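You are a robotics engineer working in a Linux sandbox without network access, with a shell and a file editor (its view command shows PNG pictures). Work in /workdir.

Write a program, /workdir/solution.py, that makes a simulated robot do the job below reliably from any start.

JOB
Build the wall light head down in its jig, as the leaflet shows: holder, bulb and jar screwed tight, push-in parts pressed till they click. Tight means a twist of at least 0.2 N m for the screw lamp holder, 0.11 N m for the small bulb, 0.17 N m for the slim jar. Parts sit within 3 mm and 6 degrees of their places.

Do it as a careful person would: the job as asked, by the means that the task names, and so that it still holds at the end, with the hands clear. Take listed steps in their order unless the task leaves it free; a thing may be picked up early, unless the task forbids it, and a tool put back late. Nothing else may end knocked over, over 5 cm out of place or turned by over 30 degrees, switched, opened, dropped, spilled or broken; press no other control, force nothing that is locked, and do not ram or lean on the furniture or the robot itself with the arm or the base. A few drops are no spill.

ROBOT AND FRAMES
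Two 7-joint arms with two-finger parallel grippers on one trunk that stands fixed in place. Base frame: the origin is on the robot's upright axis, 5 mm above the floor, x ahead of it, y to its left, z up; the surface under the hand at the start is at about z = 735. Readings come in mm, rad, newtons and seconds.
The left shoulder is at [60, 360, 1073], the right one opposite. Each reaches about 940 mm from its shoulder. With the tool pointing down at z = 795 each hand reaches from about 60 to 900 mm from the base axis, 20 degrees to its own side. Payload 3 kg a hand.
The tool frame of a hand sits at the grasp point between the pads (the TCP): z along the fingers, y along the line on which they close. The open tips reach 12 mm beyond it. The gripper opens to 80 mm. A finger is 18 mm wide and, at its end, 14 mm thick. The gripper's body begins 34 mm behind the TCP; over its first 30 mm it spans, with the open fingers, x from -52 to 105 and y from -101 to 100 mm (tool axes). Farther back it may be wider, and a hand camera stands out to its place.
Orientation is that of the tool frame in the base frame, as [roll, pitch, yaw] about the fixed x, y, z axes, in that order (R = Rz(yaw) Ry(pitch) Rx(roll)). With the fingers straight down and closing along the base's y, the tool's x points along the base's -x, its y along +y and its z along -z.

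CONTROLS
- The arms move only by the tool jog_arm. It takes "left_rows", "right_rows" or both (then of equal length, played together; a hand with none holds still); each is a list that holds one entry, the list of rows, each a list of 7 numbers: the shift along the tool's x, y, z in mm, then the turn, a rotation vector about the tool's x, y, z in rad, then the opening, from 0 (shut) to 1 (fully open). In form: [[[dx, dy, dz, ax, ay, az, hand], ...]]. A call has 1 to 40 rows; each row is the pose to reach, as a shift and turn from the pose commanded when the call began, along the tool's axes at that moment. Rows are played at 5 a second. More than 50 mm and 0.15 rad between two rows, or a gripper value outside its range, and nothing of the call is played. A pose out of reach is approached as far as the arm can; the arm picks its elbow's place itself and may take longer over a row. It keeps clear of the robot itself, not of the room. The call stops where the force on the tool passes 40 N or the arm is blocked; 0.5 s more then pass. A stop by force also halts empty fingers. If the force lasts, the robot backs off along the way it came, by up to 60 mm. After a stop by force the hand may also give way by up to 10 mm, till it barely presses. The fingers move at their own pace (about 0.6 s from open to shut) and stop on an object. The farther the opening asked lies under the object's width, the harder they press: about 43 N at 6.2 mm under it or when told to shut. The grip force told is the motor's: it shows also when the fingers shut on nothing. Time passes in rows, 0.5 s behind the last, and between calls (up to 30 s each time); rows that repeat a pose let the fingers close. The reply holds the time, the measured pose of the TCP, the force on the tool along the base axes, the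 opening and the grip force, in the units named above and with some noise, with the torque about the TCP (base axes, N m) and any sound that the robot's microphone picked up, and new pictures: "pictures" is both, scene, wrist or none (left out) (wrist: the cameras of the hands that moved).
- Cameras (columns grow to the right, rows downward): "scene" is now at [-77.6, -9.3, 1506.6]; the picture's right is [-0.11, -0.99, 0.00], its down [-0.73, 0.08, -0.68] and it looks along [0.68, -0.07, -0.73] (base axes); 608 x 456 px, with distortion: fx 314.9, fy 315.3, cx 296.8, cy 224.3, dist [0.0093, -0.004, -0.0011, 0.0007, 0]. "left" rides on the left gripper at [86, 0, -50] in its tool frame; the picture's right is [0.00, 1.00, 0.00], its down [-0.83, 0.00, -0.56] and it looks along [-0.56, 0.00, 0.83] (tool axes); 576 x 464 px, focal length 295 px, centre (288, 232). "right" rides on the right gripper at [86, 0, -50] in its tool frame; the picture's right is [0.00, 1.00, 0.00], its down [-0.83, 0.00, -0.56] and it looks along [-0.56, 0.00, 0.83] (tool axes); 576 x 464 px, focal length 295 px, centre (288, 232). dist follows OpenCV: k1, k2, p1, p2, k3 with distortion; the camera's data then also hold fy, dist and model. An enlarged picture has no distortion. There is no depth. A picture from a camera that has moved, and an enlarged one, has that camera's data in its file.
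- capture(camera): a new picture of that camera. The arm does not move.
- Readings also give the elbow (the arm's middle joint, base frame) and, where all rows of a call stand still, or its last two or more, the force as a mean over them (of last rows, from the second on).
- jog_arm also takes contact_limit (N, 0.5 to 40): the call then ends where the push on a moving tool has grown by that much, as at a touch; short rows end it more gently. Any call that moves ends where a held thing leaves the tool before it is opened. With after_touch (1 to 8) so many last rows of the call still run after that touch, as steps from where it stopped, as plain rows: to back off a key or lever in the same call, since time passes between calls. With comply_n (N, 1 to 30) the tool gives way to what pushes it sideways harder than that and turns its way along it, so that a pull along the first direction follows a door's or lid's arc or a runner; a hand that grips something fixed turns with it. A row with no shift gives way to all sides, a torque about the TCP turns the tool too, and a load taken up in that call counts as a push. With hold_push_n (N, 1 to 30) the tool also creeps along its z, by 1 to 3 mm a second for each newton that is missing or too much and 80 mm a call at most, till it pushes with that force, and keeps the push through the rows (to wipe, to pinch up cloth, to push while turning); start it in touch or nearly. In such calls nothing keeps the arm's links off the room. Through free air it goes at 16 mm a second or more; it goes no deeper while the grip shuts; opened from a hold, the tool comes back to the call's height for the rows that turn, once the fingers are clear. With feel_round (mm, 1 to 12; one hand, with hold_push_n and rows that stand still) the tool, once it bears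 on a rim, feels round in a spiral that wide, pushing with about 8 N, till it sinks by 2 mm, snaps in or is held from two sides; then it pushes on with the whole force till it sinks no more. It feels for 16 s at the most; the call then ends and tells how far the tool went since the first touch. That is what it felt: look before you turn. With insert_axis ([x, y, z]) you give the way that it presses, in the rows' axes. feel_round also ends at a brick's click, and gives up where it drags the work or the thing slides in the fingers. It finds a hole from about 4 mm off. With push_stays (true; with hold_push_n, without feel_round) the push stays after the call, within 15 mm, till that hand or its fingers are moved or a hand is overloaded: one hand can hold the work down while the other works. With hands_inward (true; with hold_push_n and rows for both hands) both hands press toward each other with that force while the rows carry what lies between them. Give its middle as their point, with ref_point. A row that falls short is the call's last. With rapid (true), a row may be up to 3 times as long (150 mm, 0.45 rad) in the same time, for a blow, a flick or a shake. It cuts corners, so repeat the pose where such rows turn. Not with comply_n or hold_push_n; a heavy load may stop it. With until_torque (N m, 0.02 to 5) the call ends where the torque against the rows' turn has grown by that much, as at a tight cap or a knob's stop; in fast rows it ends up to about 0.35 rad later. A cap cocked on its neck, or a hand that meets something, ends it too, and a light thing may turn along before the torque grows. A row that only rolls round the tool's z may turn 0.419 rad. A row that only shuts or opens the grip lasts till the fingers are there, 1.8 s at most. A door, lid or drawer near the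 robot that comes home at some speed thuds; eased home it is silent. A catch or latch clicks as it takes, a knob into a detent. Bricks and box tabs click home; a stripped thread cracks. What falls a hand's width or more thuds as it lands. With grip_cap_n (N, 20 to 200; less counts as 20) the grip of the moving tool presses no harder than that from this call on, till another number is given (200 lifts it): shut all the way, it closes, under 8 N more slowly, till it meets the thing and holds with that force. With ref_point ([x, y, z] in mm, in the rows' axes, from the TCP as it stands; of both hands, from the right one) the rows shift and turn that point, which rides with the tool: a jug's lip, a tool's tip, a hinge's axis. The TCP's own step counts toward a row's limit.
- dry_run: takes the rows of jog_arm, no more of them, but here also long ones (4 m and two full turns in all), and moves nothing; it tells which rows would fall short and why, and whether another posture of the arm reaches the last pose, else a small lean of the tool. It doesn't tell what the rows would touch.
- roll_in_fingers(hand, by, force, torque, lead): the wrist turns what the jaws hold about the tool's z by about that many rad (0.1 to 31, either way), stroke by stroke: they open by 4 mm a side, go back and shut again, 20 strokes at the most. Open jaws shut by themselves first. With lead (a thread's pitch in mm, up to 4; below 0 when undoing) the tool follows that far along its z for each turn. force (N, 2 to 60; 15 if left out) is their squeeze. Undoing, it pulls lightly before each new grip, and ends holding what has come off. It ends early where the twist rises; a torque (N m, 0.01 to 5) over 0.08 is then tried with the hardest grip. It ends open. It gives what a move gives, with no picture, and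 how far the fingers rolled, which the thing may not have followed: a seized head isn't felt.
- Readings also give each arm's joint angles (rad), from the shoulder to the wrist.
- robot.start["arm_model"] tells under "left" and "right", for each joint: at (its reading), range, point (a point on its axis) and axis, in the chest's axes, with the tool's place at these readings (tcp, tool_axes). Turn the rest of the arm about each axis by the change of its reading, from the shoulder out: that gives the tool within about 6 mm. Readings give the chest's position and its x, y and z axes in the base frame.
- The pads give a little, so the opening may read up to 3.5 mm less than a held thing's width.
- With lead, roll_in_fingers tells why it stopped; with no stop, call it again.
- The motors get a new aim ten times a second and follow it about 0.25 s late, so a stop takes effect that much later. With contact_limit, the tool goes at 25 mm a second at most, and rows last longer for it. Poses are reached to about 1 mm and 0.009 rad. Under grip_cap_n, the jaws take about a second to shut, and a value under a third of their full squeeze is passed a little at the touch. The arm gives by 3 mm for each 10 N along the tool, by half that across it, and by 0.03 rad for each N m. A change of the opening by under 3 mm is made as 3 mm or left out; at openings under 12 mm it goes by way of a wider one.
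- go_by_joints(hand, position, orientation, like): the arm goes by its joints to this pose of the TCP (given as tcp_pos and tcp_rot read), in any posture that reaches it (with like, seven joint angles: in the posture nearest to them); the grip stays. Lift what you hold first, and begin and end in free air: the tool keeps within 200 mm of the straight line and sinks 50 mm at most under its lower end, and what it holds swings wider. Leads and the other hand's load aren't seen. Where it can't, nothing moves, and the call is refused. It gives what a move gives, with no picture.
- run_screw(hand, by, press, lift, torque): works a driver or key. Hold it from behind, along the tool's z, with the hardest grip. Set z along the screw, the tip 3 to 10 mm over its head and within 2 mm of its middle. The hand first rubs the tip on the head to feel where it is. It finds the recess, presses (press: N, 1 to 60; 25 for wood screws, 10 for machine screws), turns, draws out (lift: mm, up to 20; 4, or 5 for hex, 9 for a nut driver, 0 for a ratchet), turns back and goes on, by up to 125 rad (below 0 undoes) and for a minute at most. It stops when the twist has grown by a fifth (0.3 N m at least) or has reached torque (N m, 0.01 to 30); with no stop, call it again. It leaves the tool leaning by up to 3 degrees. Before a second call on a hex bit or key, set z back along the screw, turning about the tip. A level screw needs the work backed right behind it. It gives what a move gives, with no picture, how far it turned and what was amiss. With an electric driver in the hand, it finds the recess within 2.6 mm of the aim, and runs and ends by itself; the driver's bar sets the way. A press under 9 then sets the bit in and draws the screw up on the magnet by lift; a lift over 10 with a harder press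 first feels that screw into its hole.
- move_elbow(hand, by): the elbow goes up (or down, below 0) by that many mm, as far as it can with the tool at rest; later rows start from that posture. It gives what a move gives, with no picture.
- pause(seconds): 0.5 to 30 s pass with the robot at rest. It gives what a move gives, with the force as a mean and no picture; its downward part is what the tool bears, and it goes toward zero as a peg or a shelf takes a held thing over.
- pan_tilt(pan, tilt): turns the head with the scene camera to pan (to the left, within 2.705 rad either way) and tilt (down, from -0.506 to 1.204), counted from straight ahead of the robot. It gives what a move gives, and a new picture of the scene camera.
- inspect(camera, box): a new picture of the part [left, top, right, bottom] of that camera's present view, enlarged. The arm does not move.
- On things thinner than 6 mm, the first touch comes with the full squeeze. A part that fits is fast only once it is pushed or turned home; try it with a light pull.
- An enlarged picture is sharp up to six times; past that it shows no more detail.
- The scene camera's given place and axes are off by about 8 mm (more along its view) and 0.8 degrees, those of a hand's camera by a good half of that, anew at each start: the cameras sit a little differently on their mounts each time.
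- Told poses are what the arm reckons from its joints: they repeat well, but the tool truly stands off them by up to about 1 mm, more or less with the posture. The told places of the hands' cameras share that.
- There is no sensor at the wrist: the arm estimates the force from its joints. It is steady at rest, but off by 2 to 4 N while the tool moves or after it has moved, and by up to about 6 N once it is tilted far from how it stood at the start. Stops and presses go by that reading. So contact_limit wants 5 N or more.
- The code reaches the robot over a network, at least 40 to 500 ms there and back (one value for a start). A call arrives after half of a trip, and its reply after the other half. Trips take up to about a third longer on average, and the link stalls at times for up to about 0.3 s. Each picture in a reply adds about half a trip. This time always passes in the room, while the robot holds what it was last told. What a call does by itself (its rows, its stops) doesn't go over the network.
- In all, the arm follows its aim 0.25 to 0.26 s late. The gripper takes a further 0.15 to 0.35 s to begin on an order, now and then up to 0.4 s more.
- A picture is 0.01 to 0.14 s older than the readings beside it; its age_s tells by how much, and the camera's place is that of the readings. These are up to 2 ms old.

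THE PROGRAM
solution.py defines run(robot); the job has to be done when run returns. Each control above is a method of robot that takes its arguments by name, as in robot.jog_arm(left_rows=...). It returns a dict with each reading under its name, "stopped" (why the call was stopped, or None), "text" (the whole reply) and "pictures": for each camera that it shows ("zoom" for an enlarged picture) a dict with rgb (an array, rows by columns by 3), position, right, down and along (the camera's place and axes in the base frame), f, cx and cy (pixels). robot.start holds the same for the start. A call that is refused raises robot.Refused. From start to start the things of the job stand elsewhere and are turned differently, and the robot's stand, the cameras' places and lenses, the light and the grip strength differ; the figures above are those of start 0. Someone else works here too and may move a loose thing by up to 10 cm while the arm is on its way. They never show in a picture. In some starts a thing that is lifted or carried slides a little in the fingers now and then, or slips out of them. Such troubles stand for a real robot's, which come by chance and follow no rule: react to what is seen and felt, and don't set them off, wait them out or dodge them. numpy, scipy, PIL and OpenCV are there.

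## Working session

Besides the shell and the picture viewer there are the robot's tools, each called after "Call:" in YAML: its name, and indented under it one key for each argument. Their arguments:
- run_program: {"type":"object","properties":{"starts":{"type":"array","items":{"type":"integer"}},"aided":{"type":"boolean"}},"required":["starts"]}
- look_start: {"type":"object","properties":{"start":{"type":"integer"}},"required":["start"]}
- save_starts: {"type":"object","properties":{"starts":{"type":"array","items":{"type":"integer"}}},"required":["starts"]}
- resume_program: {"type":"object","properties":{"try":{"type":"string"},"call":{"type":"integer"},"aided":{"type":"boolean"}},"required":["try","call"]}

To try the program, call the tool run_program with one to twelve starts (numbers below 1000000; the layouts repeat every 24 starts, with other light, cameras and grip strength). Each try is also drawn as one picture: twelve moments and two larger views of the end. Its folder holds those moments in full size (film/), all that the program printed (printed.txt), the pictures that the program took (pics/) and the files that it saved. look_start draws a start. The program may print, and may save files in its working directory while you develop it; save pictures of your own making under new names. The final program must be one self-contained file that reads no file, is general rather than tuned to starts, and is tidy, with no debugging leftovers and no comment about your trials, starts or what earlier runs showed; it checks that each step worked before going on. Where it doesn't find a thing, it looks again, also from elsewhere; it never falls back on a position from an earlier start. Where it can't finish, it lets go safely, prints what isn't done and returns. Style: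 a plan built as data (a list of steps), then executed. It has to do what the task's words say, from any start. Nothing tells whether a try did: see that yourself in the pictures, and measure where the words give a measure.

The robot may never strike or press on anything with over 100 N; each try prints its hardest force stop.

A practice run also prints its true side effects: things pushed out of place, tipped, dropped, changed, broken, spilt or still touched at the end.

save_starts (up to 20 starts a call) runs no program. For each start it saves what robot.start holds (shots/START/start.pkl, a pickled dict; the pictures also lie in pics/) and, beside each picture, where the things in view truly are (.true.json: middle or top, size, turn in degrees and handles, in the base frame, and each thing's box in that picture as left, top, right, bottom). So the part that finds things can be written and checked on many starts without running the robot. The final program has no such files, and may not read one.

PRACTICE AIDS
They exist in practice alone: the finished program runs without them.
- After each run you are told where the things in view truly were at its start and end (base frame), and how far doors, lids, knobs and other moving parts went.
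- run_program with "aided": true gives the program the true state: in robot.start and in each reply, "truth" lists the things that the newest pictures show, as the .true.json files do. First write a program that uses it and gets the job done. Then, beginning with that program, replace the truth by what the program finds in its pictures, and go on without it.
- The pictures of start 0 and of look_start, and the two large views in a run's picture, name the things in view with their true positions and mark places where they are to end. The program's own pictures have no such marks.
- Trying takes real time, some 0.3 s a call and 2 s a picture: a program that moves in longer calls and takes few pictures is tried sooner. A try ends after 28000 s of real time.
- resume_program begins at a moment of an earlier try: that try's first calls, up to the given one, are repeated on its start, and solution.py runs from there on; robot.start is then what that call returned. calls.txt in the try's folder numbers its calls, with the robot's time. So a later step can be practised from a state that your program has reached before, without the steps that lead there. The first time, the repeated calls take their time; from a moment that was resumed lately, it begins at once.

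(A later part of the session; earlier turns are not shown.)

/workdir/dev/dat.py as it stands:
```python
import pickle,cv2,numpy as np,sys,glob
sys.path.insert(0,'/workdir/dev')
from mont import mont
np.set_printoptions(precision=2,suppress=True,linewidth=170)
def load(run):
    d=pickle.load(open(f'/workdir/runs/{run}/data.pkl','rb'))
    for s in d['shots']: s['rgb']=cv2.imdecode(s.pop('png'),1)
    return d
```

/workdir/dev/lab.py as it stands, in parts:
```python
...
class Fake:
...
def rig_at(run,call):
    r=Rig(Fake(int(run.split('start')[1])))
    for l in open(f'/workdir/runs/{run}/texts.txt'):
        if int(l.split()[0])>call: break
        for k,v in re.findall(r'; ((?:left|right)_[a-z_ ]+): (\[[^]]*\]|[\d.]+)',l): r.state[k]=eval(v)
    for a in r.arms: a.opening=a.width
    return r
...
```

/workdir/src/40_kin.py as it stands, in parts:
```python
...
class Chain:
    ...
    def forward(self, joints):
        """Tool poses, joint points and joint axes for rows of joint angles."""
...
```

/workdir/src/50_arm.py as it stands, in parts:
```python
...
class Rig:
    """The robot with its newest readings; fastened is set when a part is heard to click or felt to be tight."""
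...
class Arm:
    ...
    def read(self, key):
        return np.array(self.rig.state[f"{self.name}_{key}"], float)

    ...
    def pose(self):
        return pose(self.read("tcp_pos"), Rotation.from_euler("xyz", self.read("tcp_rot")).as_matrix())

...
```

```bash
cd /workdir && sed -n 120,200p dev/hook.py; cat dev/lab.py; cat dev/p1.py; cat tr lg tx rd; ls runs
```

```text
class _Proxy:
    def __init__(s, r, start): s._r, s.start = r, start
    def __getattr__(s, n): return getattr(s._r, n)
_run = run
def run(robot):
    _D['start'] = robot.start
    if RESUME:
        d = _D['resume'] = _pk.load(open(f'/workdir/runs/{RESUME[0]}/state{RESUME[1]}.pkl', 'rb'))
        _D.update(first=RESUME[1], now=robot.start, start=d['start'], calls=d['calls']); robot = _Proxy(robot, d['start'])
    try: _run(robot)
    except Exception as e: note('CRASH'); print(_tb.format_exc(), file=_D['f'], flush=True); print('CRASH', repr(e)[:100])
    print('step', _D['step'], 't', round(_D['t']), 'cpu', round(_tm.process_time()))
import os
os.environ['OPENBLAS_NUM_THREADS']='1'
exec(open('/workdir/dev/dat.py').read())
import time
for f in sorted(glob.glob('/workdir/src/[0-9]*.py')): exec(compile(open(f).read(),f,'exec'))
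def overlay(v,things,others=(),gamma=0.75,up=1,crop=None):
    im=(255*(v.rgb[...,::-1]/255)**gamma).astype('uint8')
    if up!=1: im=cv2.resize(im,None,fx=up,fy=up,interpolation=cv2.INTER_CUBIC)
    im=np.ascontiguousarray(im); allp=[]
    for t in things:
        p,n,_=v.contour(t,[o for o in [*things,*others] if o is not t],2000)
        for q in v.project(apply(t.place,p)):
            q=(q+0.5)*up-0.5; allp.append(q); cv2.circle(im,(int(q[0]*16),int(q[1]*16)),10,(0,255,0),-1,cv2.LINE_AA,4)
    if crop and allp:
        a=np.array(allp); c=(a.min(0)+a.max(0))/2; h=(a.max(0)-a.min(0)).max()*0.6
        s=crop/(2*h); im=cv2.warpAffine(im,np.array([[s,0,crop/2-s*c[0]],[0,s,crop/2-s*c[1]]]),(crop,crop))
    im=np.ascontiguousarray(im[::-1,::-1]); cv2.putText(im,str(getattr(v,'i','')),(3,18),0,0.6,(0,255,255),2)
    return im
def slacks(views): return {v.slack:SLACK for v in views}
def edge_report(views,thing,others=(),reach=1.5,minn=12):
    """per circle / line: least-squares shift of the edge"""
    groups={}; sh=thing.shape
    for v in views:
        m=match(v,thing,others,reach,3000)
        if not m: continue
        miss,local=misses(m)
        push=np.column_stack([m.normals,-(m.normals*local[:,:2]).sum(1)/local[:,2]])*v.f/local[:,2:]
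        own=push@(inv(v.camera)@thing.place)[:3,:3]; k=np.linalg.norm(own,axis=1); own/=k[:,None]; miss=miss/k
        for p,g,e,c in zip(m.points,own,miss,m.clear):
            if c<0.4: continue
            key=None
            for x,y,r0,z0,r1,z1,_ in sh.cones:
                r=np.hypot(p[0]-x,p[1]-y); o=unit([p[0]-x,p[1]-y,0])
                if abs(r-r0)+abs(p[2]-z0)<1e-4: key=f'rim@{x:g},{y:g} r{r0:g} z{z0:g}'; row=[g@o,g[2],g[0]*(x!=0),g[1]*(x!=0)]; break
                if z1>p[2]>z0 and abs(r-r0-(r1-r0)*(p[2]-z0)/(z1-z0))<1e-4: key=f'side@{x:g},{y:g} r{r0:g} z{z0:g}'; row=[g@o,0,g[0]*(x!=0),g[1]*(x!=0)]
            if key is None:
                j=np.abs(sh.edges[:,:3]-p).sum(1).argmin(); t=sh.edges[j,3:6]
                if abs(t).max()<0.9999: key='mark'; row=[g@np.cross(t,Z),0,g[0],g[1]]
                else: key='line '+','.join('*' if abs(a)>0.5 else f'{b:g}' for a,b in zip(t,p)); row=[*(g*(1-abs(t))),0]
            groups.setdefault(key,[]).append((*row,-e))
    out=[]
    for k,g in sorted(groups.items()):
        g=np.array(g)
        if len(g)<minn: continue
        A,b=g[:,:4],g[:,4]; w=np.ones(len(b))
        for it in range(12):
            x=np.linalg.solve(A.T@(A*w[:,None])+0.01*w.sum()*np.eye(4),A.T@(w*b)); w=1/(1+((A@x-b)/0.15)**2)
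        out.append(f"{k} n{len(g)}: {' '.join(f'{a:.2f}' for a in (x[:3] if k[0]=='l' else x if abs(x[2:]).sum() else x[:2]))} e{np.median(abs(A@x-b)):.2f}")
    print(thing.name,' | '.join(out))
def true_place(t,shape,mid=None):
    R=turn(t['yaw']*DEG*Z); return pose(t['centre'],R)@pose(-np.array(shape.middle if mid is None else mid))
LONG={'hood':'cone hood','disc':'centring disc','spacer':'spacer tube','lid':'drilled lid','holder':'screw lamp holder','sleeve':'sealing sleeve','pipe':'bracket pipe','connector':'lever connector','cover':'bracket cover','plate':'wall plate','bulb':'small bulb','jar':'slim jar','collar':'trim collar','jig':'lamp jig'}
def rectify(v,place,o,ax,ay,rx,ry,scale,tick=10,gamma=0.6):
    xs=np.arange(rx[0],rx[1],1/scale); ys=np.arange(ry[1],ry[0],-1/scale)
    P=np.array(o,float)+xs[None,:,None]*np.array(ax)+ys[:,None,None]*np.array(ay)
    im=cv2.remap(v.rgb[...,::-1],v.project(apply(place,P)).astype('f4'),None,cv2.INTER_CUBIC)
    im=np.ascontiguousarray((255*(im/255)**gamma).astype('uint8'))
    for x in np.arange(np.ceil(rx[0]/tick)*tick,rx[1],tick):
        u=int(round((x-rx[0])*scale)); cv2.putText(im,f'{x:g}',(u-8,12),0,0.4,(0,255,255),1)
        for y in np.arange(np.ceil(ry[0]/tick)*tick,ry[1],tick):
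            w=int(round((ry[1]-y)*scale)); cv2.circle(im,(u,w),1,(0,0,255),-1); cv2.putText(im,f'{y:g}',(0,w+4),0,0.4,(0,255,255),1)
    return im
def survey_views(run):
    d=load(run); M={h:Offset() for h in('left','right')}; V=[]
    for i,s in enumerate(d['shots']):
        a=s['rgb']; s['rgb']=joined(joined(a[:464,:576],a[:464,576:],1),joined(a[464:,:576],a[464:,576:],1),0)
        T=s['told']; p=dict(rgb=s['rgb'],position=T[:3,3],right=T[:3,0],down=T[:3,1],along=T[:3,2],f=s['f'],cx=s['centre'][0]+.5,cy=s['centre'][1]+.5)
        v=View(p,M[s['hand']],Offset(),[t for h,w in s['widths'].items() for t in hand_at(s['tools'][h],w)]); v.tag=s['tag']; v.hand=s['hand']; v.i=i; V.append(v)
    return d,V,M
def meas(run,n):
    d=pickle.load(open(f'/workdir/runs/{run}/m/{n:03d}.pkl','rb')); V=[]; sl={}
    for i,s in enumerate(d['views']):
        T=s['told']; p=dict(rgb=cv2.imdecode(s['png'],1),position=T[:3,3],right=T[:3,0],down=T[:3,1],along=T[:3,2],f=s['f'],cx=s['centre'][0]+.5,cy=s['centre'][1]+.5)
        m=Offset(); m.place=s['mount']; v=View(p,m,sl.setdefault(s['slack'],Offset()),[Thing(a,FINGER if a=='finger' else PALM,b) for a,b in s['hands']]); v.i=i; V.append(v)
    b=Bench(); b.things=[Thing(a,LEAFLET_STAND if a=='leaflet' else SHAPES[a],p) for a,p in d['things']]; b.stack=[b.things[k] for k in d['stack']]; b.height=b.jig.place[2,3]
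    B=Builder.__new__(Builder); B.bench=b
    return B,b.things[d['part']],V
def crop(v,things,point,radius,size=400,gamma=0.55,others=()):
    c=v.project(point); r=radius*v.f/norm(point-v.camera[:3,3]); s=size/2/r
    up=unit(v.project(point+Z)-c); R=s*np.array([[-up[1],up[0]],[-up[0],-up[1]]]); A=np.column_stack([R,size/2-R@c])
    im=cv2.warpAffine((255*(v.rgb[...,::-1]/255)**gamma).astype('uint8'),A,(size,size),flags=cv2.INTER_CUBIC)
    for k,t in enumerate(things):
        p,n,_=v.contour(t,[o for o in [*things,*others] if o is not t],2000)
        for q in v.project(apply(t.place,p))@R.T+A[:,2]: cv2.circle(im,(int(q[0]*16),int(q[1]*16)),14,(0,255,0) if k==0 else (255,0,255),-1,cv2.LINE_AA,4)
    return im
import re
class Fake:
    class Refused(Exception): pass
    def __init__(s,n): s.start=pickle.load(open(f'/workdir/shots/{n%24}/start.pkl','rb'))
def rig_at(run,call):
    r=Rig(Fake(int(run.split('start')[1])))
    for l in open(f'/workdir/runs/{run}/texts.txt'):
        if int(l.split()[0])>call: break
        for k,v in re.findall(r'; ((?:left|right)_[a-z_ ]+): (\[[^]]*\]|[\d.]+)',l): r.state[k]=eval(v)
    for a in r.arms: a.opening=a.width
    return r
def last_m(run,name,k=-1,views=None):
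    return int([m for m in re.findall(r' m(\d+) '+name+r' (\d+)',open(f'/workdir/runs/{run}/log.txt').read()) if views in (None,int(m[1]))][k][0])
def planner_at(run,n,step):
    B,p,V=meas(run,n); B.rig=Rig(Fake(int(run.split('start')[1]))); B.hands=Hands(B.rig,B.bench)
    B.measure(p,V,twins(p))
    if p.shape.round: p.place=p.place@turn(np.arctan2(p.place[2,1],p.place[2,0])*Z)
    return B,p,V,B.planner(PLAN[step],p)
def gs(g): return f'w{g.width:g}t{np.arctan2(g.tool[2,0],-g.tool[2,2])/DEG:.0f}z{g.tool[2,3]:.0f}'
import json
def history(run,pt,lo,hi,radius,size=220,most=8):
    out=[]; pt=np.array(pt,float)
    for k in range(lo,hi+1):
        f=f'/workdir/runs/{run}/pics/{k:03d}_zoom.json'
        if not os.path.exists(f): continue
        j=json.load(open(f)); j['rgb']=np.zeros((464,576,3)); v=View(j,Offset(),Offset(),[])
        if v.inside(v.project(pt),10): out.append((k,f,v))
    ims=[]
    for i in sorted(set(np.linspace(0,len(out)-1,most).astype(int))):
        k,f,v=out[i]; v.rgb=cv2.imread(f[:-4]+'png')[...,::-1]; im=crop(v,[],pt,radius,size,0.8); cv2.putText(im,str(k),(3,18),0,0.6,(0,255,255),2); ims.append(im)
    return np.hstack(ims)
exec(open('/workdir/dev/lab.py').read())
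class Rob:
    def __init__(s,n): s.start=pickle.load(open(f'/workdir/shots/{n}/start.pkl','rb'))
def world(r,run='010'):
    rig=Rig(Rob(r)); b=Bench()
    b.things=[Thing(n,LEAFLET_STAND if n=='leaflet' else SHAPES[n],p) for n,p in pickle.load(open(glob.glob(f'runs/*_start{r}/found.pkl')[-1],'rb'))]
    b.height=b.jig.place[2,3]; b.stack=[b.jig]; return rig,b
def tilt(g): return round(np.arctan2(g.tool[2,0],-g.tool[2,2])/DEG)
if __name__=='__main__':
  for r in map(int,sys.argv[1:]):
    rig,b=world(r); print('==',r,b.jig.place[:2,3].round(),round(heading(b.jig.place)/DEG)); t0=time.time()
    for st in PLAN:
        part=[t for t in b.named(st.part) if t not in b.stack][0]
        if part.shape.round: part.place=part.place@turn(np.arctan2(part.place[2,1],part.place[2,0])*Z)
        home=b.named(st.host)[0].place@shift(*st.at)
        P=Planner(Hands(rig,b),part,home,st); w=P.best_pick(); s=f'{st.part[:4]} '
        if w.arm is None or np.isinf(w.cost): s+='NONE!!!'
        else:
            g,op,sk,room=w.detail; s+=f'{w.arm.name[0]} w{g.width} v{np.arccos(-w.tool[2,2])/DEG:.0f} c{w.cost:.0f}'+(f' skew{rotvec(sk).round(1)}' if sk is not UPRIGHT else '')+(f' room{room:.1f} sp{(op-g.width)/2:.0f}' if room<2 else '')
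            d=P.delivery(w.arm,g)
            if np.isinf(d.cost):
                h=P.hand_over(w.arm,g)
                if h.arm is None: q=P.put_down(w.arm,g); s+=f' PUT{q.cost:.0f}'
                else: s+=f' H{h.cost:.0f} t{tilt(h.detail)}'; d=P.delivery(w.arm.other,h.detail)
            if d.detail: s+=f' e{d.detail:.0f}'
        if 'PUT' in s or 'skew' in s or 'NONE' in s or 'room' in s: print(s,end=' | ')
        part.place=home; b.stack.append(part)
    print(int(time.time()-t0),'s')
#!/usr/bin/env python3
# tr runprefix : per start, per step: troubles and sounds
import sys,re,glob,collections
for f in sorted(glob.glob(f'/workdir/runs/{sys.argv[1]}*/log.txt'),key=lambda f:int(f.split('start')[1].split('/')[0])):
    steps=collections.OrderedDict(); cur='look'
    for l in open(f):
        m=re.search(r'===== step (\d+) (\w+)',l)
        if m: cur=m[1]+m[2][:4]
        ev=steps.setdefault(cur,[])
        m=re.search(r'TROUBLE (\w+) (.*)',l)
        if m and m[1]!='carry_out': ev.append(m[1]+':'+re.sub(r'the |stopped in row \d+ \(\w+ hand\): |; the commanded.*| \(the readings.*?\)|force on the tool passed its ','',m[2])[:70])
        m=re.search(r"'heard': '([^']*)",l)
        if m and (len(sys.argv)>2 or m[1]!='snap'): ev.append(m[1].upper())
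        elif re.search(r"STOP.*passed its limit at (\d+)",l): ev.append('F'+re.search(r"limit at (\d+)",l)[1])
        for w in ('lay_down','WOULD MEET','drive_home','CRASH','nudge_aside','stand_up'):
            if re.search(r'^ *\d+ +'+w,l): ev.append(w)
        if ' probed ' in l: ev.append('probe')
    out=[]
    for k,ev in steps.items():
        c=collections.Counter(ev)
        if c['probe']<=1: del c['probe']
        if c: out.append(k+' '+', '.join(a+(f' x{n}' if n>1 else '') for a,n in c.items()))
    print(f.split('/')[-2][4:],' | '.join(out))
#!/bin/bash
# lg run [from-step-regex] : compact log
awk -v s="===== step ${2:-0} " 'index($0,s){p=1} p' /workdir/runs/$1/log.txt | grep -vE "${3:- find |so far.: .[0-9]+, the hardest at [0-9]+ N.. F| res |probe ->|contact_limit.: 7. +F|watch -> True|^ *[0-9]+ +(locate|study|carry_out|pick_up|take|line_up|let_go|is_home|advance) }" | sed -E 's/^ +//; s/  +/ /g' | cut -c1-${4:-200}
#!/bin/bash
# tx run call... : the telling part of replies
r=$1; shift; for n in "$@"; do grep -E "^$n " /workdir/runs/$r/texts.txt | sed -E 's/ ; left_tcp_pos.*head pan, tilt: \[[^]]*\]//' | cut -c1-900; done
#!/usr/bin/env python3
# rd run hand call... : pose, force, joints of calls
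import sys,re
run,hand=sys.argv[1:3]; want=[]
for a in sys.argv[3:]:
    lo,_,hi=a.partition('-'); want+=range(int(lo),int(hi or lo)+1)
for l in open(f'/workdir/runs/{run}/texts.txt'):
    n=int(l.split()[0])
    if n in want:
        g=lambda k:(re.search(hand+'_'+k+r': (\[[^]]*\]|[\d.]+)',l) or [0,''])[1].replace(',','')
        print(n,re.search(r' t: ([\d.]+)',l)[1],g('tcp_pos'),g('tcp_rot'),'F',g('ft_force'),'w',g('grip_width'),g('joint angles') if '-j' in sys.argv[0] else '')
002_start1
004_start0
005_start0
006_start0
007_start0
007_start1
007_start2
007_start3
008_start0
009_start1
009_start15
009_start23
010_start0
010_start1
010_start10
010_start11
010_start2
010_start3
010_start4
010_start5
010_start6
010_start7
010_start8
010_start9
011_start14
011_start15
012_start14
012_start15
013_start12
013_start13
013_start14
013_start15
014_start15
015_start14
015_start15
015_start16
015_start18
015_start19
015_start20
```

```bash
cd /workdir && cat src/10_shape.py src/30_fit.py
```

```text
# ---------------------------------------------------------------- solid models

WOOD, WHITE, GREY, BLACK, RED, BRASS, ORANGE, STEEL, GLASS = range(9)

Block = namedtuple("Block", "colour x y z")
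Lathe = namedtuple("Lathe", "colour profile at", defaults=[(0, 0)])


def tube(colour, inner, outer, low, high, at=(0, 0)):
    return Lathe(colour, [(inner, low), (outer, low), (outer, high), (inner, high)], at)


def fence(colour, x, y, z, wall):
    """Four walls round the opening x by y."""
    wide = (x[0] - wall, x[1] + wall)
    return [Block(colour, wide, (y[0] - wall, y[0]), z), Block(colour, wide, (y[1], y[1] + wall), z),
            Block(colour, (wide[0], x[0]), y, z), Block(colour, (x[1], wide[1]), y, z)]


def both_sides(colour, x, y, z):
    return [Block(colour, x, y, z), Block(colour, x, (-y[1], -y[0]), z)]


def spread(low, high, step, least=1):
    count = max(least, int(round(abs(high - low) / step)))
    return low + (high - low) * (np.arange(count) + 0.5) / count


def sample(count, most):
    """Up to most indices, scattered evenly over count."""
    return np.arange(count) if count <= most else (np.arange(most) * 0.618034 % 1 * count).astype(int)


def columns(*parts):
    count = max(len(np.atleast_2d(part)) for part in parts)
    return np.hstack([np.broadcast_to(part, (count, np.shape(part)[-1])) for part in parts])


class Shape:
    """A union of blocks and of solids of revolution (profiles of (r, z), counter-clockwise).

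    marks are mouths of holes (x, y, z, r) that show all round; r is negative where they face down.
    """

    def __init__(self, *solids, marks=(), step=2.0):
        self.step = step
        blocks = [solid for solid in solids if isinstance(solid, Block)]
        self.lathes = [solid for solid in solids if isinstance(solid, Lathe)]
        self.boxes = np.array([block[1:] for block in blocks], float).reshape(-1, 3, 2)
        self.cones = np.array([(*lathe.at, *a, *b, lathe.colour) for lathe in self.lathes
                               for a, b in zip(lathe.profile, np.roll(lathe.profile, -1, axis=0))
                               if a[0] + b[0] > 0], float).reshape(-1, 7)
        self.colours = np.array([block.colour for block in blocks] + list(self.cones[:, 6]), int)
        edges = np.vstack([edge for box in self.boxes for edge in self.box_edges(box)]
                          + [edge for lathe in self.lathes for edge in self.rims(lathe)])
        first, second, both = (self.distance(edges[:, :3] + a * edges[:, 6:9] + b * edges[:, 9:]) > 0
                               for a, b in ((0.05, -0.04), (-0.04, 0.05), (0.05, 0.05)))
        free = np.where(both, first & second, first | second)
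        self.edges = np.vstack([edges[free]] + [self.circle((x, y), abs(r), z, (0, np.sign(r)), (0, -np.sign(r)))
                                                for x, y, z, r in marks])
        self.low, self.high = edges[:, :3].min(axis=0), edges[:, :3].max(axis=0)
        self.middle = (self.low + self.high) / 2
        self.radius = np.linalg.norm(edges[:, :3] - self.middle, axis=1).max()
        skin = np.vstack(list(self.faces(1.6 * step)))
        self.skin = skin[self.distance(skin[:, :3] + 0.1 * skin[:, 3:6]) > 0]
        self.points = np.vstack([self.skin[:, :3], self.edges[::2, :3]])
        self.colour = np.bincount(self.skin[:, 6].astype(int)).argmax()
        self.round, self.known_looks = not blocks, {}

    def box_edges(self, box):
        for k, i, j in itertools.product(range(3), (0, 1), (0, 1)):
            along, first, second = np.roll(np.eye(3), -k, axis=0)
            corner = first * box[(k + 1) % 3, i] + second * box[(k + 2) % 3, j]
            points = corner + np.outer(spread(*box[k], self.step), along)
            yield columns(points, along, first * (2 * i - 1), second * (2 * j - 1))

    def circle(self, at, r, z, first, second, step=None):
        angles = spread(0, 2 * PI, (step or self.step) / r, 8)
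        out = np.outer(np.cos(angles), X) + np.outer(np.sin(angles), Y)
        return columns(r * out + (*at, z), np.cross(Z, out),
                       first[0] * out + first[1] * Z, second[0] * out + second[1] * Z)

    def rims(self, lathe):
        profile = np.array(lathe.profile, float)
        normals = unit(np.roll(profile, -1, axis=0) - profile)[:, ::-1] * (1, -1)
        for (r, z), before, after in zip(profile, np.roll(normals, 1, axis=0), normals):
            if r > 0 and before[0] * after[1] > before[1] * after[0]:
                yield self.circle(lathe.at, r, z, before, after)

    def faces(self, step):
        """Points of the surface, with normal and colour."""
        for (box, colour), k, i in itertools.product(zip(self.boxes, self.colours), range(3), (0, 1)):
            ticks = [[box[k, i]] if n == k else spread(*box[n], step) for n in range(3)]
            yield columns(list(itertools.product(*ticks)), np.eye(3)[k] * (2 * i - 1), [colour])
        for x, y, r0, z0, r1, z1, colour in self.cones:
            normal = unit((z1 - z0, r0 - r1))
            for share in spread(0, 1, step / np.hypot(r1 - r0, z1 - z0)):
                ring = self.circle((x, y), r0 + share * (r1 - r0), z0 + share * (z1 - z0), normal, normal, step)
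                yield columns(ring[:, :3], ring[:, 6:9], [colour])

    def outline(self, eye):
        """Points where the surface turns away from the eye, with tangent and outward direction."""
        sight = eye - self.edges[:, :3]
        edges = self.edges[(sight * self.edges[:, 6:9]).sum(axis=1) * (sight * self.edges[:, 9:]).sum(axis=1) < 0]
        found = [np.hstack([edges[:, :6], edges[:, 6:9] + 0.99 * edges[:, 9:]])]
        for x, y, r0, z0, r1, z1, _ in self.cones[self.cones[:, 5] > self.cones[:, 3] + 1.2]:
            cos = (r0 + (eye[2] - z0) * (r1 - r0) / (z1 - z0)) / max(np.hypot(eye[0] - x, eye[1] - y), 1e-6)
            if abs(cos) < 1:
                shares = spread(0, 1, self.step / np.hypot(r1 - r0, z1 - z0))
                for angle in np.arctan2(eye[1] - y, eye[0] - x) + np.arccos(cos) * np.array([1, -1]):
                    out = np.array([np.cos(angle), np.sin(angle), 0])
                    run = (r1 - r0) * out + (z1 - z0) * Z
                    side = np.empty((len(shares), 9))
                    side[:, :3] = r0 * out + (x, y, z0) + np.outer(shares, run)
                    side[:, 3:6], side[:, 6:] = run / norm(run), out
                    found.append(side)
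        found = np.vstack(found)
        return found[:, :3], found[:, 3:6], unit(found[:, 6:])

    def showing(self, eye, points, outward):
        """Which outline points the shape itself does not hide, and which have one colour on both sides."""
        depth, colour = self.hit(eye, np.vstack([points + 0.15 * outward, points - 0.3 * outward]) - eye)
        beside, (behind, own) = depth[:len(points)], colour.reshape(2, -1)
        return beside > 0.997, np.isfinite(beside) & (behind == own)

    def looks(self, eye):
        """A sample of what shows from about that side: outline points, their tangents, skin points, their colours."""
        key = tuple(np.round(6 * unit(eye - self.middle)))
        if key not in self.known_looks:
            eye = self.middle + 400 * unit(np.add(key, 0.01))
            points, tangents, outward = self.outline(eye)
            skin = self.skin[(unit(eye - self.skin[:, :3]) * self.skin[:, 3:6]).sum(axis=1) > 0.3]
            rim, face = sample(len(points), 200), sample(len(skin), 100)
            shown, faint = self.showing(eye, points[rim], outward[rim])
            rim = rim[shown & ~faint]
            face = face[self.hit(eye, skin[face, :3] - eye)[0] > 0.998]
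            rim, face = rim[sample(len(rim), 56)], face[sample(len(face), 32)]
            self.known_looks[key] = points[rim], tangents[rim], skin[face, :3], skin[face, 6].astype(int)
        return self.known_looks[key]

    def hit(self, eye, rays):
        """Where each ray first meets the shape, in lengths of the ray, and the colour there."""
        depths = []
        with np.errstate(divide="ignore", invalid="ignore"):
            if len(self.boxes):
                near, far = -np.inf, np.inf
                for k in range(3):
                    a, b = (np.outer(1 / rays[:, k], self.boxes[:, k, i] - eye[k]) for i in (0, 1))
                    near, far = np.maximum(near, np.minimum(a, b)), np.minimum(far, np.maximum(a, b))
                depths.append(np.where((near < far) & (near > 0), near, np.inf))
            if len(self.cones):
                x, y, r0, z0, r1, z1, _ = self.cones.T
                rise = np.where(z1 == z0, 0.01, z1 - z0)
                slope = (r1 - r0) / rise
                ox, oy, r = eye[0] - x, eye[1] - y, r0 + slope * (eye[2] - z0)
                dx, dy, dz = rays.T[:, :, None]
                a = dx * dx + dy * dy - (slope * dz) ** 2
                b = ox * dx + oy * dy - r * slope * dz
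                root = np.sqrt(b * b - a * (ox * ox + oy * oy - r * r))
                both = np.stack([-b - root, root - b]) / a
                share = (eye[2] - z0 + both * dz) / rise
                depths.append(np.where((share >= 0) & (share <= 1) & (both > 0), both, np.inf).min(axis=0))
        depths = np.hstack(depths)
        return depths.min(axis=1), self.colours[depths.argmin(axis=1)]

    def distance(self, points):
        """Distance of points from the surface, negative inside."""
        least = np.full(len(points), np.inf)
        for box in self.boxes:
            over = np.maximum(box[:, 0] - points, points - box[:, 1])
            outside = np.maximum(over, 0)
            least = np.minimum(least, np.sqrt(np.einsum("ij,ij->i", outside, outside))
                               + np.minimum(over.max(axis=1), 0))
        for lathe in self.lathes:
            start = np.array(lathe.profile, float)
            dr, dz = (np.roll(start, -1, axis=0) - start).T
            r = np.hypot(points[:, 0] - lathe.at[0], points[:, 1] - lathe.at[1])[:, None] - start[:, 0]
            z = points[:, 2:] - start[:, 1]
            share = np.clip((r * dr + z * dz) / (dr * dr + dz * dz), 0, 1)
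            away = np.hypot(r - share * dr, z - share * dz)[:, 2 * start[:, 0] + dr > 0].min(axis=1)
            crossings = ((z >= 0) != (z >= dz)) & ((z * dr - r * dz) * dz > 0)
            least = np.minimum(least, np.where(crossings.sum(axis=1) % 2, -away, away))
        return least


class Thing:
    """A shape with a place."""

    def __init__(self, name, shape, place):
        self.name, self.shape, self.place = name, shape, place

    @property
    def middle(self):
        return apply(self.place, self.shape.middle)

    def at(self, place):
        return Thing(self.name, self.shape, place)

    def distance(self, points, far):
        """The least distance of points from the thing, or far if it is more than that."""
        points = apply(inv(self.place), points)
        near = ((points > self.shape.low - far) & (points < self.shape.high + far)).all(axis=1)
        return min(far, self.shape.distance(points[near]).min()) if near.any() else far


def room_between(things, others, far):
    """The least distance between two sets of things, or far if it is more than that."""
    balls = [np.array([(*thing.middle, thing.shape.radius) for thing in group]).reshape(-1, 4) for group in (things, others)]
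    apart = np.linalg.norm(balls[0][:, None, :3] - balls[1][:, :3], axis=2) - balls[0][:, 3:] - balls[1][:, 3]
    for i, j in np.argwhere(apart < far):
        for a, b in ((things[i], others[j]), (others[j], things[i])) if far > -3 else ():
            far = min(far, a.distance(apply(b.place, b.shape.points), max(far, 0)))
    return far


def in_sight(eye, points, things):
    """Which points no thing hides from the eye."""
    rays = points - eye
    length = np.linalg.norm(rays, axis=1)
    free = np.ones(len(points), bool)
    for thing in things:
        middle = thing.middle - eye
        along = np.clip(rays @ middle / length, 0, length)
        near = free & (middle @ middle - 2 * along * (rays @ middle) / length + along ** 2 < thing.shape.radius ** 2)
        if near.any() and thing.shape.colour != GLASS:
            depth = thing.shape.hit(apply(inv(thing.place), eye), rays[near] @ thing.place[:3, :3])[0]
            free[near] = (1 - depth) * length[near] < 1.2
    return free


# ---------------------------------------------------------------- fitting models to pictures

PALENESS = np.array([-0.72, 0, 1])  # of red, green and blue; nil for wood, in light and in shade


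class Offset:
    """A small correction of a camera's pose."""

    def __init__(self):
        self.place = np.eye(4)


class View:
    """One picture, with the camera's pose and the hands where they stood when it was taken."""

    def __init__(self, picture, mount, slack, hands):
        self.rgb = np.ascontiguousarray(picture["rgb"], dtype=np.uint8)
        axes = np.array([picture["right"], picture["down"], picture["along"]]).T
        self.told = pose(picture["position"], Rotation.from_matrix(axes).as_matrix())
        self.f, self.centre = picture["f"], np.array([picture["cx"], picture["cy"]]) - 0.5
        self.size = np.array(self.rgb.shape[1::-1])
        self.mount, self.slack, self.hands = mount, slack, hands
        self.blurred = {}

    @property
    def camera(self):
        return self.told @ self.mount.place @ self.slack.place

    def pixels(self, local):
        return self.f * local[..., :2] / np.maximum(local[..., 2:], 1) + self.centre

    def project(self, points):
        return self.pixels(apply(inv(self.camera), points))

    def inside(self, pixels, margin=3):
        return ((pixels > margin) & (pixels < self.size - 1 - margin)).all(axis=-1)

    def remoteness(self, point):
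        """The distance of a point from the camera, and more if it is hidden or not well in the picture."""
        aside = np.abs(2 * self.project(point) / self.size - 1).max()
        return norm(point - self.camera[:3, 3]) + 200 * min(aside, 2) ** 8 + 300 * (not self.sees(point[None], [])[0])

    def on_level(self, pixels, height):
        """Where the rays through pixels meet a level plane."""
        flat = (np.asarray(pixels, float) - self.centre) / self.f
        camera = self.camera
        rays = flat @ camera[:3, :2].T + camera[:3, 2]
        return camera[:3, 3] + rays * (height - camera[2, 3]) / np.minimum(rays[..., 2:], -0.05)

    def smooth(self, scale):
        if scale not in self.blurred:
            self.blurred[scale] = cv2.GaussianBlur(self.rgb, (0, 0), 0.7 * scale)
        return self.blurred[scale]

    def sees(self, points, things):
        """Which points no thing and no hand hides."""
        return in_sight(self.camera[:3, 3], points, [*things, *self.hands])

    def contour(self, thing, others, most):
        """Visible outline points of a thing in its own frame, their normals in the picture, and which are faint."""
        local = inv(self.camera) @ thing.place
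        points, tangents, outward = thing.shape.outline(inv(local)[:3, 3])
        pixels = self.pixels(apply(local, points))
        run = self.pixels(apply(local, points + tangents)) - pixels
        long = np.linalg.norm(run, axis=1) * apply(local, points)[:, 2] / self.f > 0.25
        keep = np.flatnonzero(self.inside(pixels) & long)
        keep = keep[sample(len(keep), 2 * most)]
        shown, faint = thing.shape.showing(inv(local)[:3, 3], points[keep], outward[keep])
        shown[shown] = self.sees(apply(thing.place, points + 0.15 * outward)[keep[shown]], others)
        return points[keep[shown]], unit(run[keep[shown], ::-1] * (1, -1)), faint[shown]

    def edges(self, pixels, normals, reach, glass):
        """For each outline pixel, how far along its normal the picture's edge lies, and how clear it is."""
        scale = 4 if reach >= 20 else 2 if reach >= 9 or glass else 1
        channels = np.column_stack([np.eye(3), PALENESS * (4 if glass else 1.5)]).astype(np.float32)
        steps = np.arange(-int(reach / scale) - 4, int(reach / scale) + 5) * scale
        line = pixels[:, None] + steps[:, None] * normals[:, None]
        aside = 2 * scale * (normals[:, ::-1] * (1, -1))[:, None]
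        left, middle, right = (cv2.remap(self.smooth(scale), (line + k * aside).astype(np.float32), None,
                                         cv2.INTER_LINEAR, borderMode=cv2.BORDER_REPLICATE) @ channels
                               for k in (-1, 0, 1))
        profile = (left + middle + right) / 3
        slope = np.linalg.norm(profile[:, 2:] - profile[:, :-2], axis=2)
        askew = np.linalg.norm(right - left, axis=2)[:, 2:-2] / 2
        before, here, after = slope[:, :-2], slope[:, 1:-1], slope[:, 2:]
        contrast = np.maximum(here - askew - np.percentile(slope, 20, axis=1, keepdims=True), 0)
        contrast /= 40 + profile[:, 2:-2, :3].mean(axis=2)
        clear = contrast ** 2 / (contrast ** 2 + 0.05 ** 2) * (here >= before) * (here > after)
        merit = clear * contrast ** 0.3 * np.exp(-(steps[2:-2] / reach) ** 2)
        best = np.arange(len(pixels)), merit.argmax(axis=1)
        bend = np.minimum(before[best] + after[best] - 2 * here[best], -1e-3)
        return steps[2:-2][best[1]] + scale * np.clip((before[best] - after[best]) / (2 * bend), -1, 1), clear[best]


Match = namedtuple("Match", "view thing points normals faint found clear grain")


def match(view, thing, others, reach, most=120):
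    """Pairs the outline of a thing with the edges of a picture up to reach mm away."""
    points, normals, faint = view.contour(thing, [other for other in others if other is not thing], most)
    if len(points) < 6:
        return None
    local = apply(inv(view.camera) @ thing.place, points)
    grain = np.median(local[:, 2]) / view.f
    pixels = view.pixels(local)
    offsets, clear = view.edges(pixels, normals, float(np.clip(reach / grain, 2.5, 60)), thing.shape.colour == GLASS)
    return Match(view, thing, points, normals, faint, (pixels * normals).sum(axis=1) + offsets, clear, grain)


def misses(pair):
    local = apply(inv(pair.view.camera) @ pair.thing.place, pair.points)
    return (pair.view.pixels(local) * pair.normals).sum(axis=1) - pair.found, local


def share_found(pairs):
    hits, lacks = 0.0, 8.0
    for pair in pairs:
        found = pair.clear / (1 + (misses(pair)[0] / max(1.0, 0.3 / pair.grain)) ** 4)
        hits, lacks = hits + found.sum(), lacks + (1 - found) @ np.where(pair.faint, 0.3, 1)
    return hits / (hits + lacks)


def leeway(place, angle, height=None, lean=None):
    """How far a pose may be off: along x and y, about z, along z, and about x and y."""
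    height, lean = place if height is None else height, angle if lean is None else lean
    return np.array([place, place, height, lean, lean, angle], float)


SLACK = leeway(0.25, 0.0008)


def members(item):
    return item if isinstance(item, tuple) else (item,)


def sensitivities(pair, local, items):
    """How the misses of a match change with a shift and a turn of each item."""
    push = np.column_stack([pair.normals, -(pair.normals * local[:, :2]).sum(axis=1) / local[:, 2]])
    push *= pair.view.f / local[:, 2:]
    jacobian = np.zeros((len(push), len(items), 6))
    for k, item in enumerate(items):
        if item in (pair.view.mount, pair.view.slack):
            jacobian[:, k] = -np.hstack([push, np.cross(local, push)])
        elif pair.thing in members(item):
            way = push @ pair.view.camera[:3, :3].T
            jacobian[:, k] = np.hstack([way, np.cross(apply(pair.thing.place, pair.points) - members(item)[0].middle, way)])
    return jacobian.reshape(len(push), -1)


def fit(views, things, free, others=(), reaches=(4, 2, 1, 0.5), most=120):
    """Moves things and cameras till the outlines lie on the pictures' edges.

    free maps each camera offset, thing, or tuple of things that move as one, to its leeway.
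    Returns the share of each thing's outline that was found.
    """
    stiff = np.concatenate([np.zeros(0), *free.values()]) ** -2.0
    moved = np.zeros(len(stiff))
    others = list(dict.fromkeys([*things, *others]))
    for reach in reaches:
        pairs = [match(view, thing, others, reach, most) for view in views for thing in things]
        pairs = [pair for pair in pairs if pair]
        for width in (0.6, 0.35, 0.2) if free else ():
            normal, pull = np.diag(stiff), stiff * moved
            for pair in pairs:
                miss, local = misses(pair)
                jacobian = sensitivities(pair, local, free)
                sigma = max(0.6, width * reach / pair.grain)
                weight = pair.clear / (1 + (miss / sigma) ** 2 / 2) ** 2 / (1.5 + 0.5 * sigma) ** 2
                normal += jacobian.T @ (jacobian * weight[:, None])
                pull += jacobian.T @ (weight * miss)
            steps = -np.linalg.solve(normal, pull)
            moved += steps
            for item, step in zip(free, steps.reshape(-1, 6)):
                if isinstance(item, Offset):
                    item.place = item.place @ pose(step[:3], turn(step[3:]))
                    continue
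                change = pose(step[:3]) @ turn_about(members(item)[0].middle, step[3:])
                for thing in members(item):
                    thing.place = change @ thing.place
    return [share_found([pair for pair in pairs if pair.thing is thing]) for thing in things]
```

```bash
cd /workdir && ./lg 015_start14 14 | head -40; python3 - <<'E'
exec(open('dev/lab.py').read())
r=Rig(Fake(0))
for a in r.arms: print(a.chain.low,a.chain.high); print(a.chain.points.round(), a.chain.axes.round(2))
# elbow stats in all runs
import collections
for f in sorted(glob.glob('runs/01[35]*/texts.txt')):
    el={'left':[],'right':[]}; js={'left':[],'right':[]}
    for l in open(f):
        for h in el:
            m=re.search(h+r'_elbow: (\[[^]]*\])',l); j=re.search(h+r'_joint angles: (\[[^]]*\])',l)
            if m: el[h].append(eval(m[1])); js[h].append(eval(j[1]))
    print(f[5:-10],*[f"{h} |y|max {np.abs(np.array(el[h])[:,1]).max():.0f} zmin {np.array(el[h])[:,2].min():.0f} j3 {np.percentile(np.array(js[h])[:,2],[0,5,50,95,100]).round(2)}" for h in el])
E
```

```text
2838 ===== step 14 bulb t=4239 cpu=1054
2849 m088 bulb 3 share 0.78 moved [-0.1 -1.2 0.6] 1.0deg truth err [-0. -1.1 0. ] tilt 90.2/90
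2849 pick -> (5.14 left <453.0 127.9 766.1|12.0 -27.5 113.3> (G(w13.4 t-90 z7) 27.40 <0.0 0.0 0.0|0.0 0.0 0.0> 3.28))
2852 m089 bulb 1 share 0.79 moved [-0.4 0.6 0.3] 0.5deg truth err [-0.5 -0.5 0.3] tilt 89.8/90
2856 grip left 0.00 -> 12.00 36.70
2857 hand_over -> (1.20 left <496.4 240.0 843.1|-46.5 22.3 115.4> G(w31.2 t-0 z46))
2857 pass_on (1.20 left <496.4 240.0 843.1|-46.5 22.3 115.4> G(w31.2 t-0 z46))
2859 # jog_arm left {} STOP stopped in row 17 (left hand): the arm was blocked (forearm on something outside); the commanded pose is now the measured one {'the left forearm leant on something, up to 6
2859 TROUBLE pass_on the left hand fell short: stopped in row 17 (left hand): the arm was blocked (forearm on something outside); the commanded pose is now the measured one
2859 hand_over -> (1.20 left <496.4 240.0 843.1|-46.5 22.3 115.4> G(w31.2 t-0 z46))
2859 pass_on (1.20 left <496.4 240.0 843.1|-46.5 22.3 115.4> G(w31.2 t-0 z46))
2861 # jog_arm left {} STOP stopped in row 3 (left hand): the arm was blocked (forearm on something outside); the commanded pose is now the measured one {'the left forearm leant on something, up to 43
2861 TROUBLE pass_on the left hand fell short: stopped in row 3 (left hand): the arm was blocked (forearm on something outside); the commanded pose is now the measured one
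2861 hand_over -> (1.20 left <496.4 240.0 843.1|-46.5 22.3 115.4> G(w31.2 t-0 z46))
2861 pass_on (1.20 left <496.4 240.0 843.1|-46.5 22.3 115.4> G(w31.2 t-0 z46))
2863 # jog_arm left {} STOP stopped in row 2 (left hand): the arm was blocked (forearm on something outside); the commanded pose is now the measured one {'the left forearm leant on something, up to 37
2863 TROUBLE pass_on the left hand fell short: stopped in row 2 (left hand): the arm was blocked (forearm on something outside); the commanded pose is now the measured one
2863 hand_over -> (1.20 left <496.4 240.0 843.1|-46.5 22.3 115.4> G(w31.2 t-0 z46))
2863 pass_on (1.20 left <496.4 240.0 843.1|-46.5 22.3 115.4> G(w31.2 t-0 z46))
2865 # jog_arm left {} STOP stopped in row 2 (left hand): the arm was blocked (forearm on something outside); the commanded pose is now the measured one {'the left forearm leant on something, up to 40
2865 TROUBLE pass_on the left hand fell short: stopped in row 2 (left hand): the arm was blocked (forearm on something outside); the commanded pose is now the measured one
2865 TROUBLE carry_out the left hand fell short: stopped in row 2 (left hand): the arm was blocked (forearm on something outside); the commanded pose is now the measured one
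2865 SKIPPED the left hand fell short: stopped in row 2 (left hand): the arm was blocked (forearm on something outside); the commanded pose is now the measured one
2867 # jog_arm left {} STOP stopped in row 2 (left hand): the arm was blocked (forearm on something outside); the commanded pose is now the measured one {'the left forearm leant on something, up to 40
2867 CRASH
Traceback (most recent call last):
File "solution.py", line 1977, in _co
try: _carry(self, step)
~~~~~~^^^^^^^^^^^^
File "solution.py", line 1901, in g
try: r = f(self, *a, **k)
~^^^^^^^^^^^^^^^
File "solution.py", line 1862, in carry_out
raise Trouble(troubles[-1] if troubles else f"the {step.part} does not go home")
<run_path>.Trouble: the left hand fell short: stopped in row 2 (left hand): the arm was blocked (forearm on something outside); the commanded pose is now the measured one

During handling of the above exception, another exception occurred:

Traceback (most recent call last):
File "solution.py", line 2004, in run
[-2.86 -1.73 -2.86  0.1  -2.86 -0.58 -3.65] [2.86 1.73 2.86 3.04 2.86 3.12 2.08]
[[  60.  360. 1073.]
 [  60.  360. 1073.]
 [  71.  356. 1389.]
 [ 145.  320. 1386.]
 [ 481.  158. 1263.]
 [ 481.  158. 1263.]
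 [ 560.  119. 1156.]] [[ 0.    0.   -1.  ]
 [ 0.36  0.93  0.  ]
 [-0.03  0.01 -1.  ]
 [ 0.44  0.9  -0.  ]
 [-0.78  0.38  0.51]
 [ 0.44  0.9  -0.  ]
 [ 0.    0.    1.  ]]
[-2.86 -1.73 -2.86  0.1  -2.86 -0.58 -3.65] [2.86 1.73 2.86 3.04 2.86 3.12 2.08]
[[  60. -360. 1073.]
 [  60. -360. 1073.]
 [  -2. -350. 1382.]
 [  77. -363. 1399.]
 [ 447. -424. 1281.]
 [ 447. -424. 1281.]
 [ 534. -439. 1174.]] [[ 0.    0.    1.  ]
 [ 0.16  0.99  0.  ]
 [-0.2   0.03  0.98]
 [ 0.16  0.99  0.  ]
 [ 0.86 -0.14 -0.49]
 [ 0.16  0.99  0.  ]
 [-0.    0.   -1.  ]]
013_start12 left |y|max 478 zmin 1132 j3 [-0.58 -0.22  0.12  0.39  0.57] right |y|max 459 zmin 1115 j3 [-0.2  -0.19  0.18  0.92  0.94]
013_start13 left |y|max 444 zmin 1159 j3 [-0.5  -0.43  0.04  0.37  0.7 ] right |y|max 404 zmin 1242 j3 [-0.68 -0.67 -0.26  0.17  0.71]
013_start14 left |y|max 435 zmin 1120 j3 [-0.47 -0.41  0.16  0.49  0.88] right |y|max 443 zmin 1237 j3 [-0.28 -0.25  0.07  0.61  0.83]
013_start15 left |y|max 478 zmin 1183 j3 [-0.33 -0.19  0.3   0.54  0.82] right |y|max 392 zmin 1184 j3 [-0.19 -0.16  0.07  0.63  0.74]
015_start14 left |y|max 556 zmin 1090 j3 [-0.49 -0.39 -0.05  0.42  1.09] right |y|max 515 zmin 1079 j3 [-0.49 -0.19  0.29  0.75  1.09]
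015_start15 left |y|max 477 zmin 1165 j3 [-0.7  -0.35  0.14  0.51  0.85] right |y|max 450 zmin 1149 j3 [-0.58 -0.23  0.16  0.39  0.75]
015_start16 left |y|max 474 zmin 1155 j3 [-0.52 -0.37  0.14  0.53  0.69] right |y|max 638 zmin 1141 j3 [-0.34 -0.09  0.57  1.16  2.28]
015_start18 left |y|max 576 zmin 1092 j3 [-0.21 -0.04  0.55  2.24  2.56] right |y|max 468 zmin 1099 j3 [-0.94 -0.76 -0.17  0.52  0.9 ]
015_start19 left |y|max 527 zmin 1100 j3 [-0.62 -0.24  0.3   1.05  1.1 ] right |y|max 648 zmin 1118 j3 [-0.64 -0.53  0.38  1.28  1.51]
015_start20 left |y|max 552 zmin 1085 j3 [-0.83 -0.52 -0.03  0.57  0.89] right |y|max 439 zmin 1129 j3 [-0.57 -0.46 -0.04  0.49  0.62]
```

```bash
cd /workdir && ./tx 015_start14 2859 2861; ./rd-j 015_start14 left 2856-2867; python3 - <<'E'
exec(open('dev/lab.py').read())
r=rig_at('015_start14',2859)
t,p,a=r.left.chain.forward(r.left.joints); print(p.round(), t[0].round(2))
print(r.right.pose.round(1), r.right.joints)
E
ls runs/015_start14 runs/015_start14/film shots/14 shots/14/pics; cat dev/mont.py
```

```text
2859 jog_arm {} t: 4293.8 ; stops so far: 1 ; stopped in row 17 (left hand): the arm was blocked (forearm on something outside); the commanded pose is now the measured one
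2861 jog_arm {} t: 4296.2 ; stops so far: 2 ; stopped in row 3 (left hand): the arm was blocked (forearm on something outside); the commanded pose is now the measured one
2856 4285.8 [452.8 128.3 766.2] [2.62 0.0 1.972] F [-2.6 1.9 1.0] w 12.0 [-0.122 0.527 0.654 2.447 -1.773 0.693 0.918]
2857 4287.7 [434.3 120.8 800.8] [2.62 0.0 1.972] F [-0.8 1.6 -0.3] w 12.0 [-0.138 0.391 0.717 2.522 -1.648 0.654 0.869]
2859 4293.8 [490.0 228.0 842.1] [-2.445 0.415 1.972] F [2.8 -0.9 -1.1] w 12.0 [-1.033 0.826 1.093 2.258 -0.115 0.983 -1.138]
2861 4296.2 [495.0 233.1 843.6] [-2.335 0.461 2.004] F [4.1 -2.6 -0.2] w 12.0 [-1.026 0.897 1.072 2.178 -0.084 1.096 -1.178]
2863 4298.4 [493.8 230.2 844.6] [-2.342 0.473 1.995] F [4.1 -1.5 -0.1] w 12.0 [-1.031 0.897 1.079 2.187 -0.084 1.086 -1.187]
2865 4300.5 [493.0 227.7 845.6] [-2.347 0.482 1.99] F [3.0 -0.2 1.3] w 12.0 [-1.033 0.897 1.084 2.194 -0.082 1.077 -1.192]
2867 4302.1 [492.1 227.2 846.9] [-2.346 0.482 1.988] F [3.0 -1.8 -1.0] w 12.0 [-1.035 0.897 1.087 2.194 -0.08 1.08 -1.192]
[[[  60.  360. 1073.]
  [  60.  360. 1073.]
  [ 179.  559. 1287.]
  [ 256.  544. 1259.]
  [ 510.  365. 1019.]
  [ 510.  365. 1019.]
  [ 537.  282.  912.]]] [[ -0.36   0.81  -0.47 490.3 ]
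 [  0.84   0.06  -0.54 227.9 ]
 [ -0.4   -0.59  -0.7  842.29]
 [  0.     0.     0.     1.  ]]
[[  -1.    -0.    -0.2  505.3]
 [  -0.     1.    -0.  -613.4]
 [   0.2   -0.    -1.  1049.4]
 [   0.     0.     0.     1. ]] [-0.34  0.02 -0.15  2.08 -0.1   1.23 -0.45]
runs/015_start14:
calls.txt
film
film.png
found.pkl
log.txt
m
pics
printed.txt
solution.py
state0.pkl
state1.pkl
state10.pkl
state11.pkl
state12.pkl
state13.pkl
state14.pkl
state2.pkl
state3.pkl
state4.pkl
state5.pkl
state6.pkl
state7.pkl
state8.pkl
state9.pkl
texts.txt

runs/015_start14/film:
00_0s.png
01_71s.png
02_176s.png
03_347s.png
04_660s.png
05_997s.png
06_1511s.png
07_2097s.png
08_2760s.png
09_3221s.png
10_3759s.png
11_4302s.png

shots/14:
pics
start.pkl

shots/14/pics:
000_left.json
000_left.png
000_left.true.json
000_right.json
000_right.png
000_right.true.json
000_scene.json
000_scene.png
000_scene.true.json
import sys,cv2,numpy as np
def mont(ims,cols,out,w=None):
    ims=[cv2.imread(i) if isinstance(i,str) else i for i in ims]
    if w: ims=[cv2.resize(i,(w,int(i.shape[0]*w/i.shape[1])),interpolation=cv2.INTER_AREA) for i in ims]
    H=max(i.shape[0] for i in ims);W=max(i.shape[1] for i in ims)
    rows=(len(ims)+cols-1)//cols
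    M=np.zeros((rows*H,cols*W,3),np.uint8)
    for k,i in enumerate(ims):
        if i.ndim==2: i=cv2.cvtColor(i,cv2.COLOR_GRAY2BGR)
        M[k//cols*H:k//cols*H+i.shape[0],k%cols*W:k%cols*W+i.shape[1]]=i
    cv2.imwrite(out,M)
if __name__=='__main__':
    out=sys.argv[1];cols=int(sys.argv[2]);fs=sys.argv[3:]
    rot=False;w=None
    while fs[0].startswith('-'):
        if fs[0]=='-r': rot=True
        else: w=int(fs[0][1:])
        fs=fs[1:]
    ims=[]
    for f in fs:
        i=cv2.imread(f)
        if rot: i=np.ascontiguousarray(i[::-1,::-1])
        cv2.putText(i,'/'.join(f.split('/')[-3::2]),(3,14),0,0.5,(0,255,255),1)
        ims.append(i)
    mont(ims,cols,out,w)
```

```bash
cd /workdir && python3 dev/mont.py v/a.png 3 shots/14/pics/000_scene.png runs/015_start14/film/11_4302s.png runs/015_start14/film/00_0s.png shots/18/pics/000_scene.png shots/20/pics/000_scene.png runs/015_start18/film/00_0s.png; cat runs/015_start14/printed.txt | tail -5; python3 -c "
import json
for t in json.load(open('/workdir/shots/14/pics/000_scene.true.json')): print(t)" | cut -c1-200 | head -40
```

```text
SKIPPED grommet the grommet was not found
SKIPPED plate the plate does not go home
SKIPPED bulb the left hand fell short: stopped in row 2 (left hand): the arm was blocked (forearm on something outside); the commanded pose is now the measured one
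CRASH Trouble('the left hand fell short: stopped in row 2 (left hand): the arm was blocked (forearm on som
step 14 t 4302 cpu 1063
time_s
things
```

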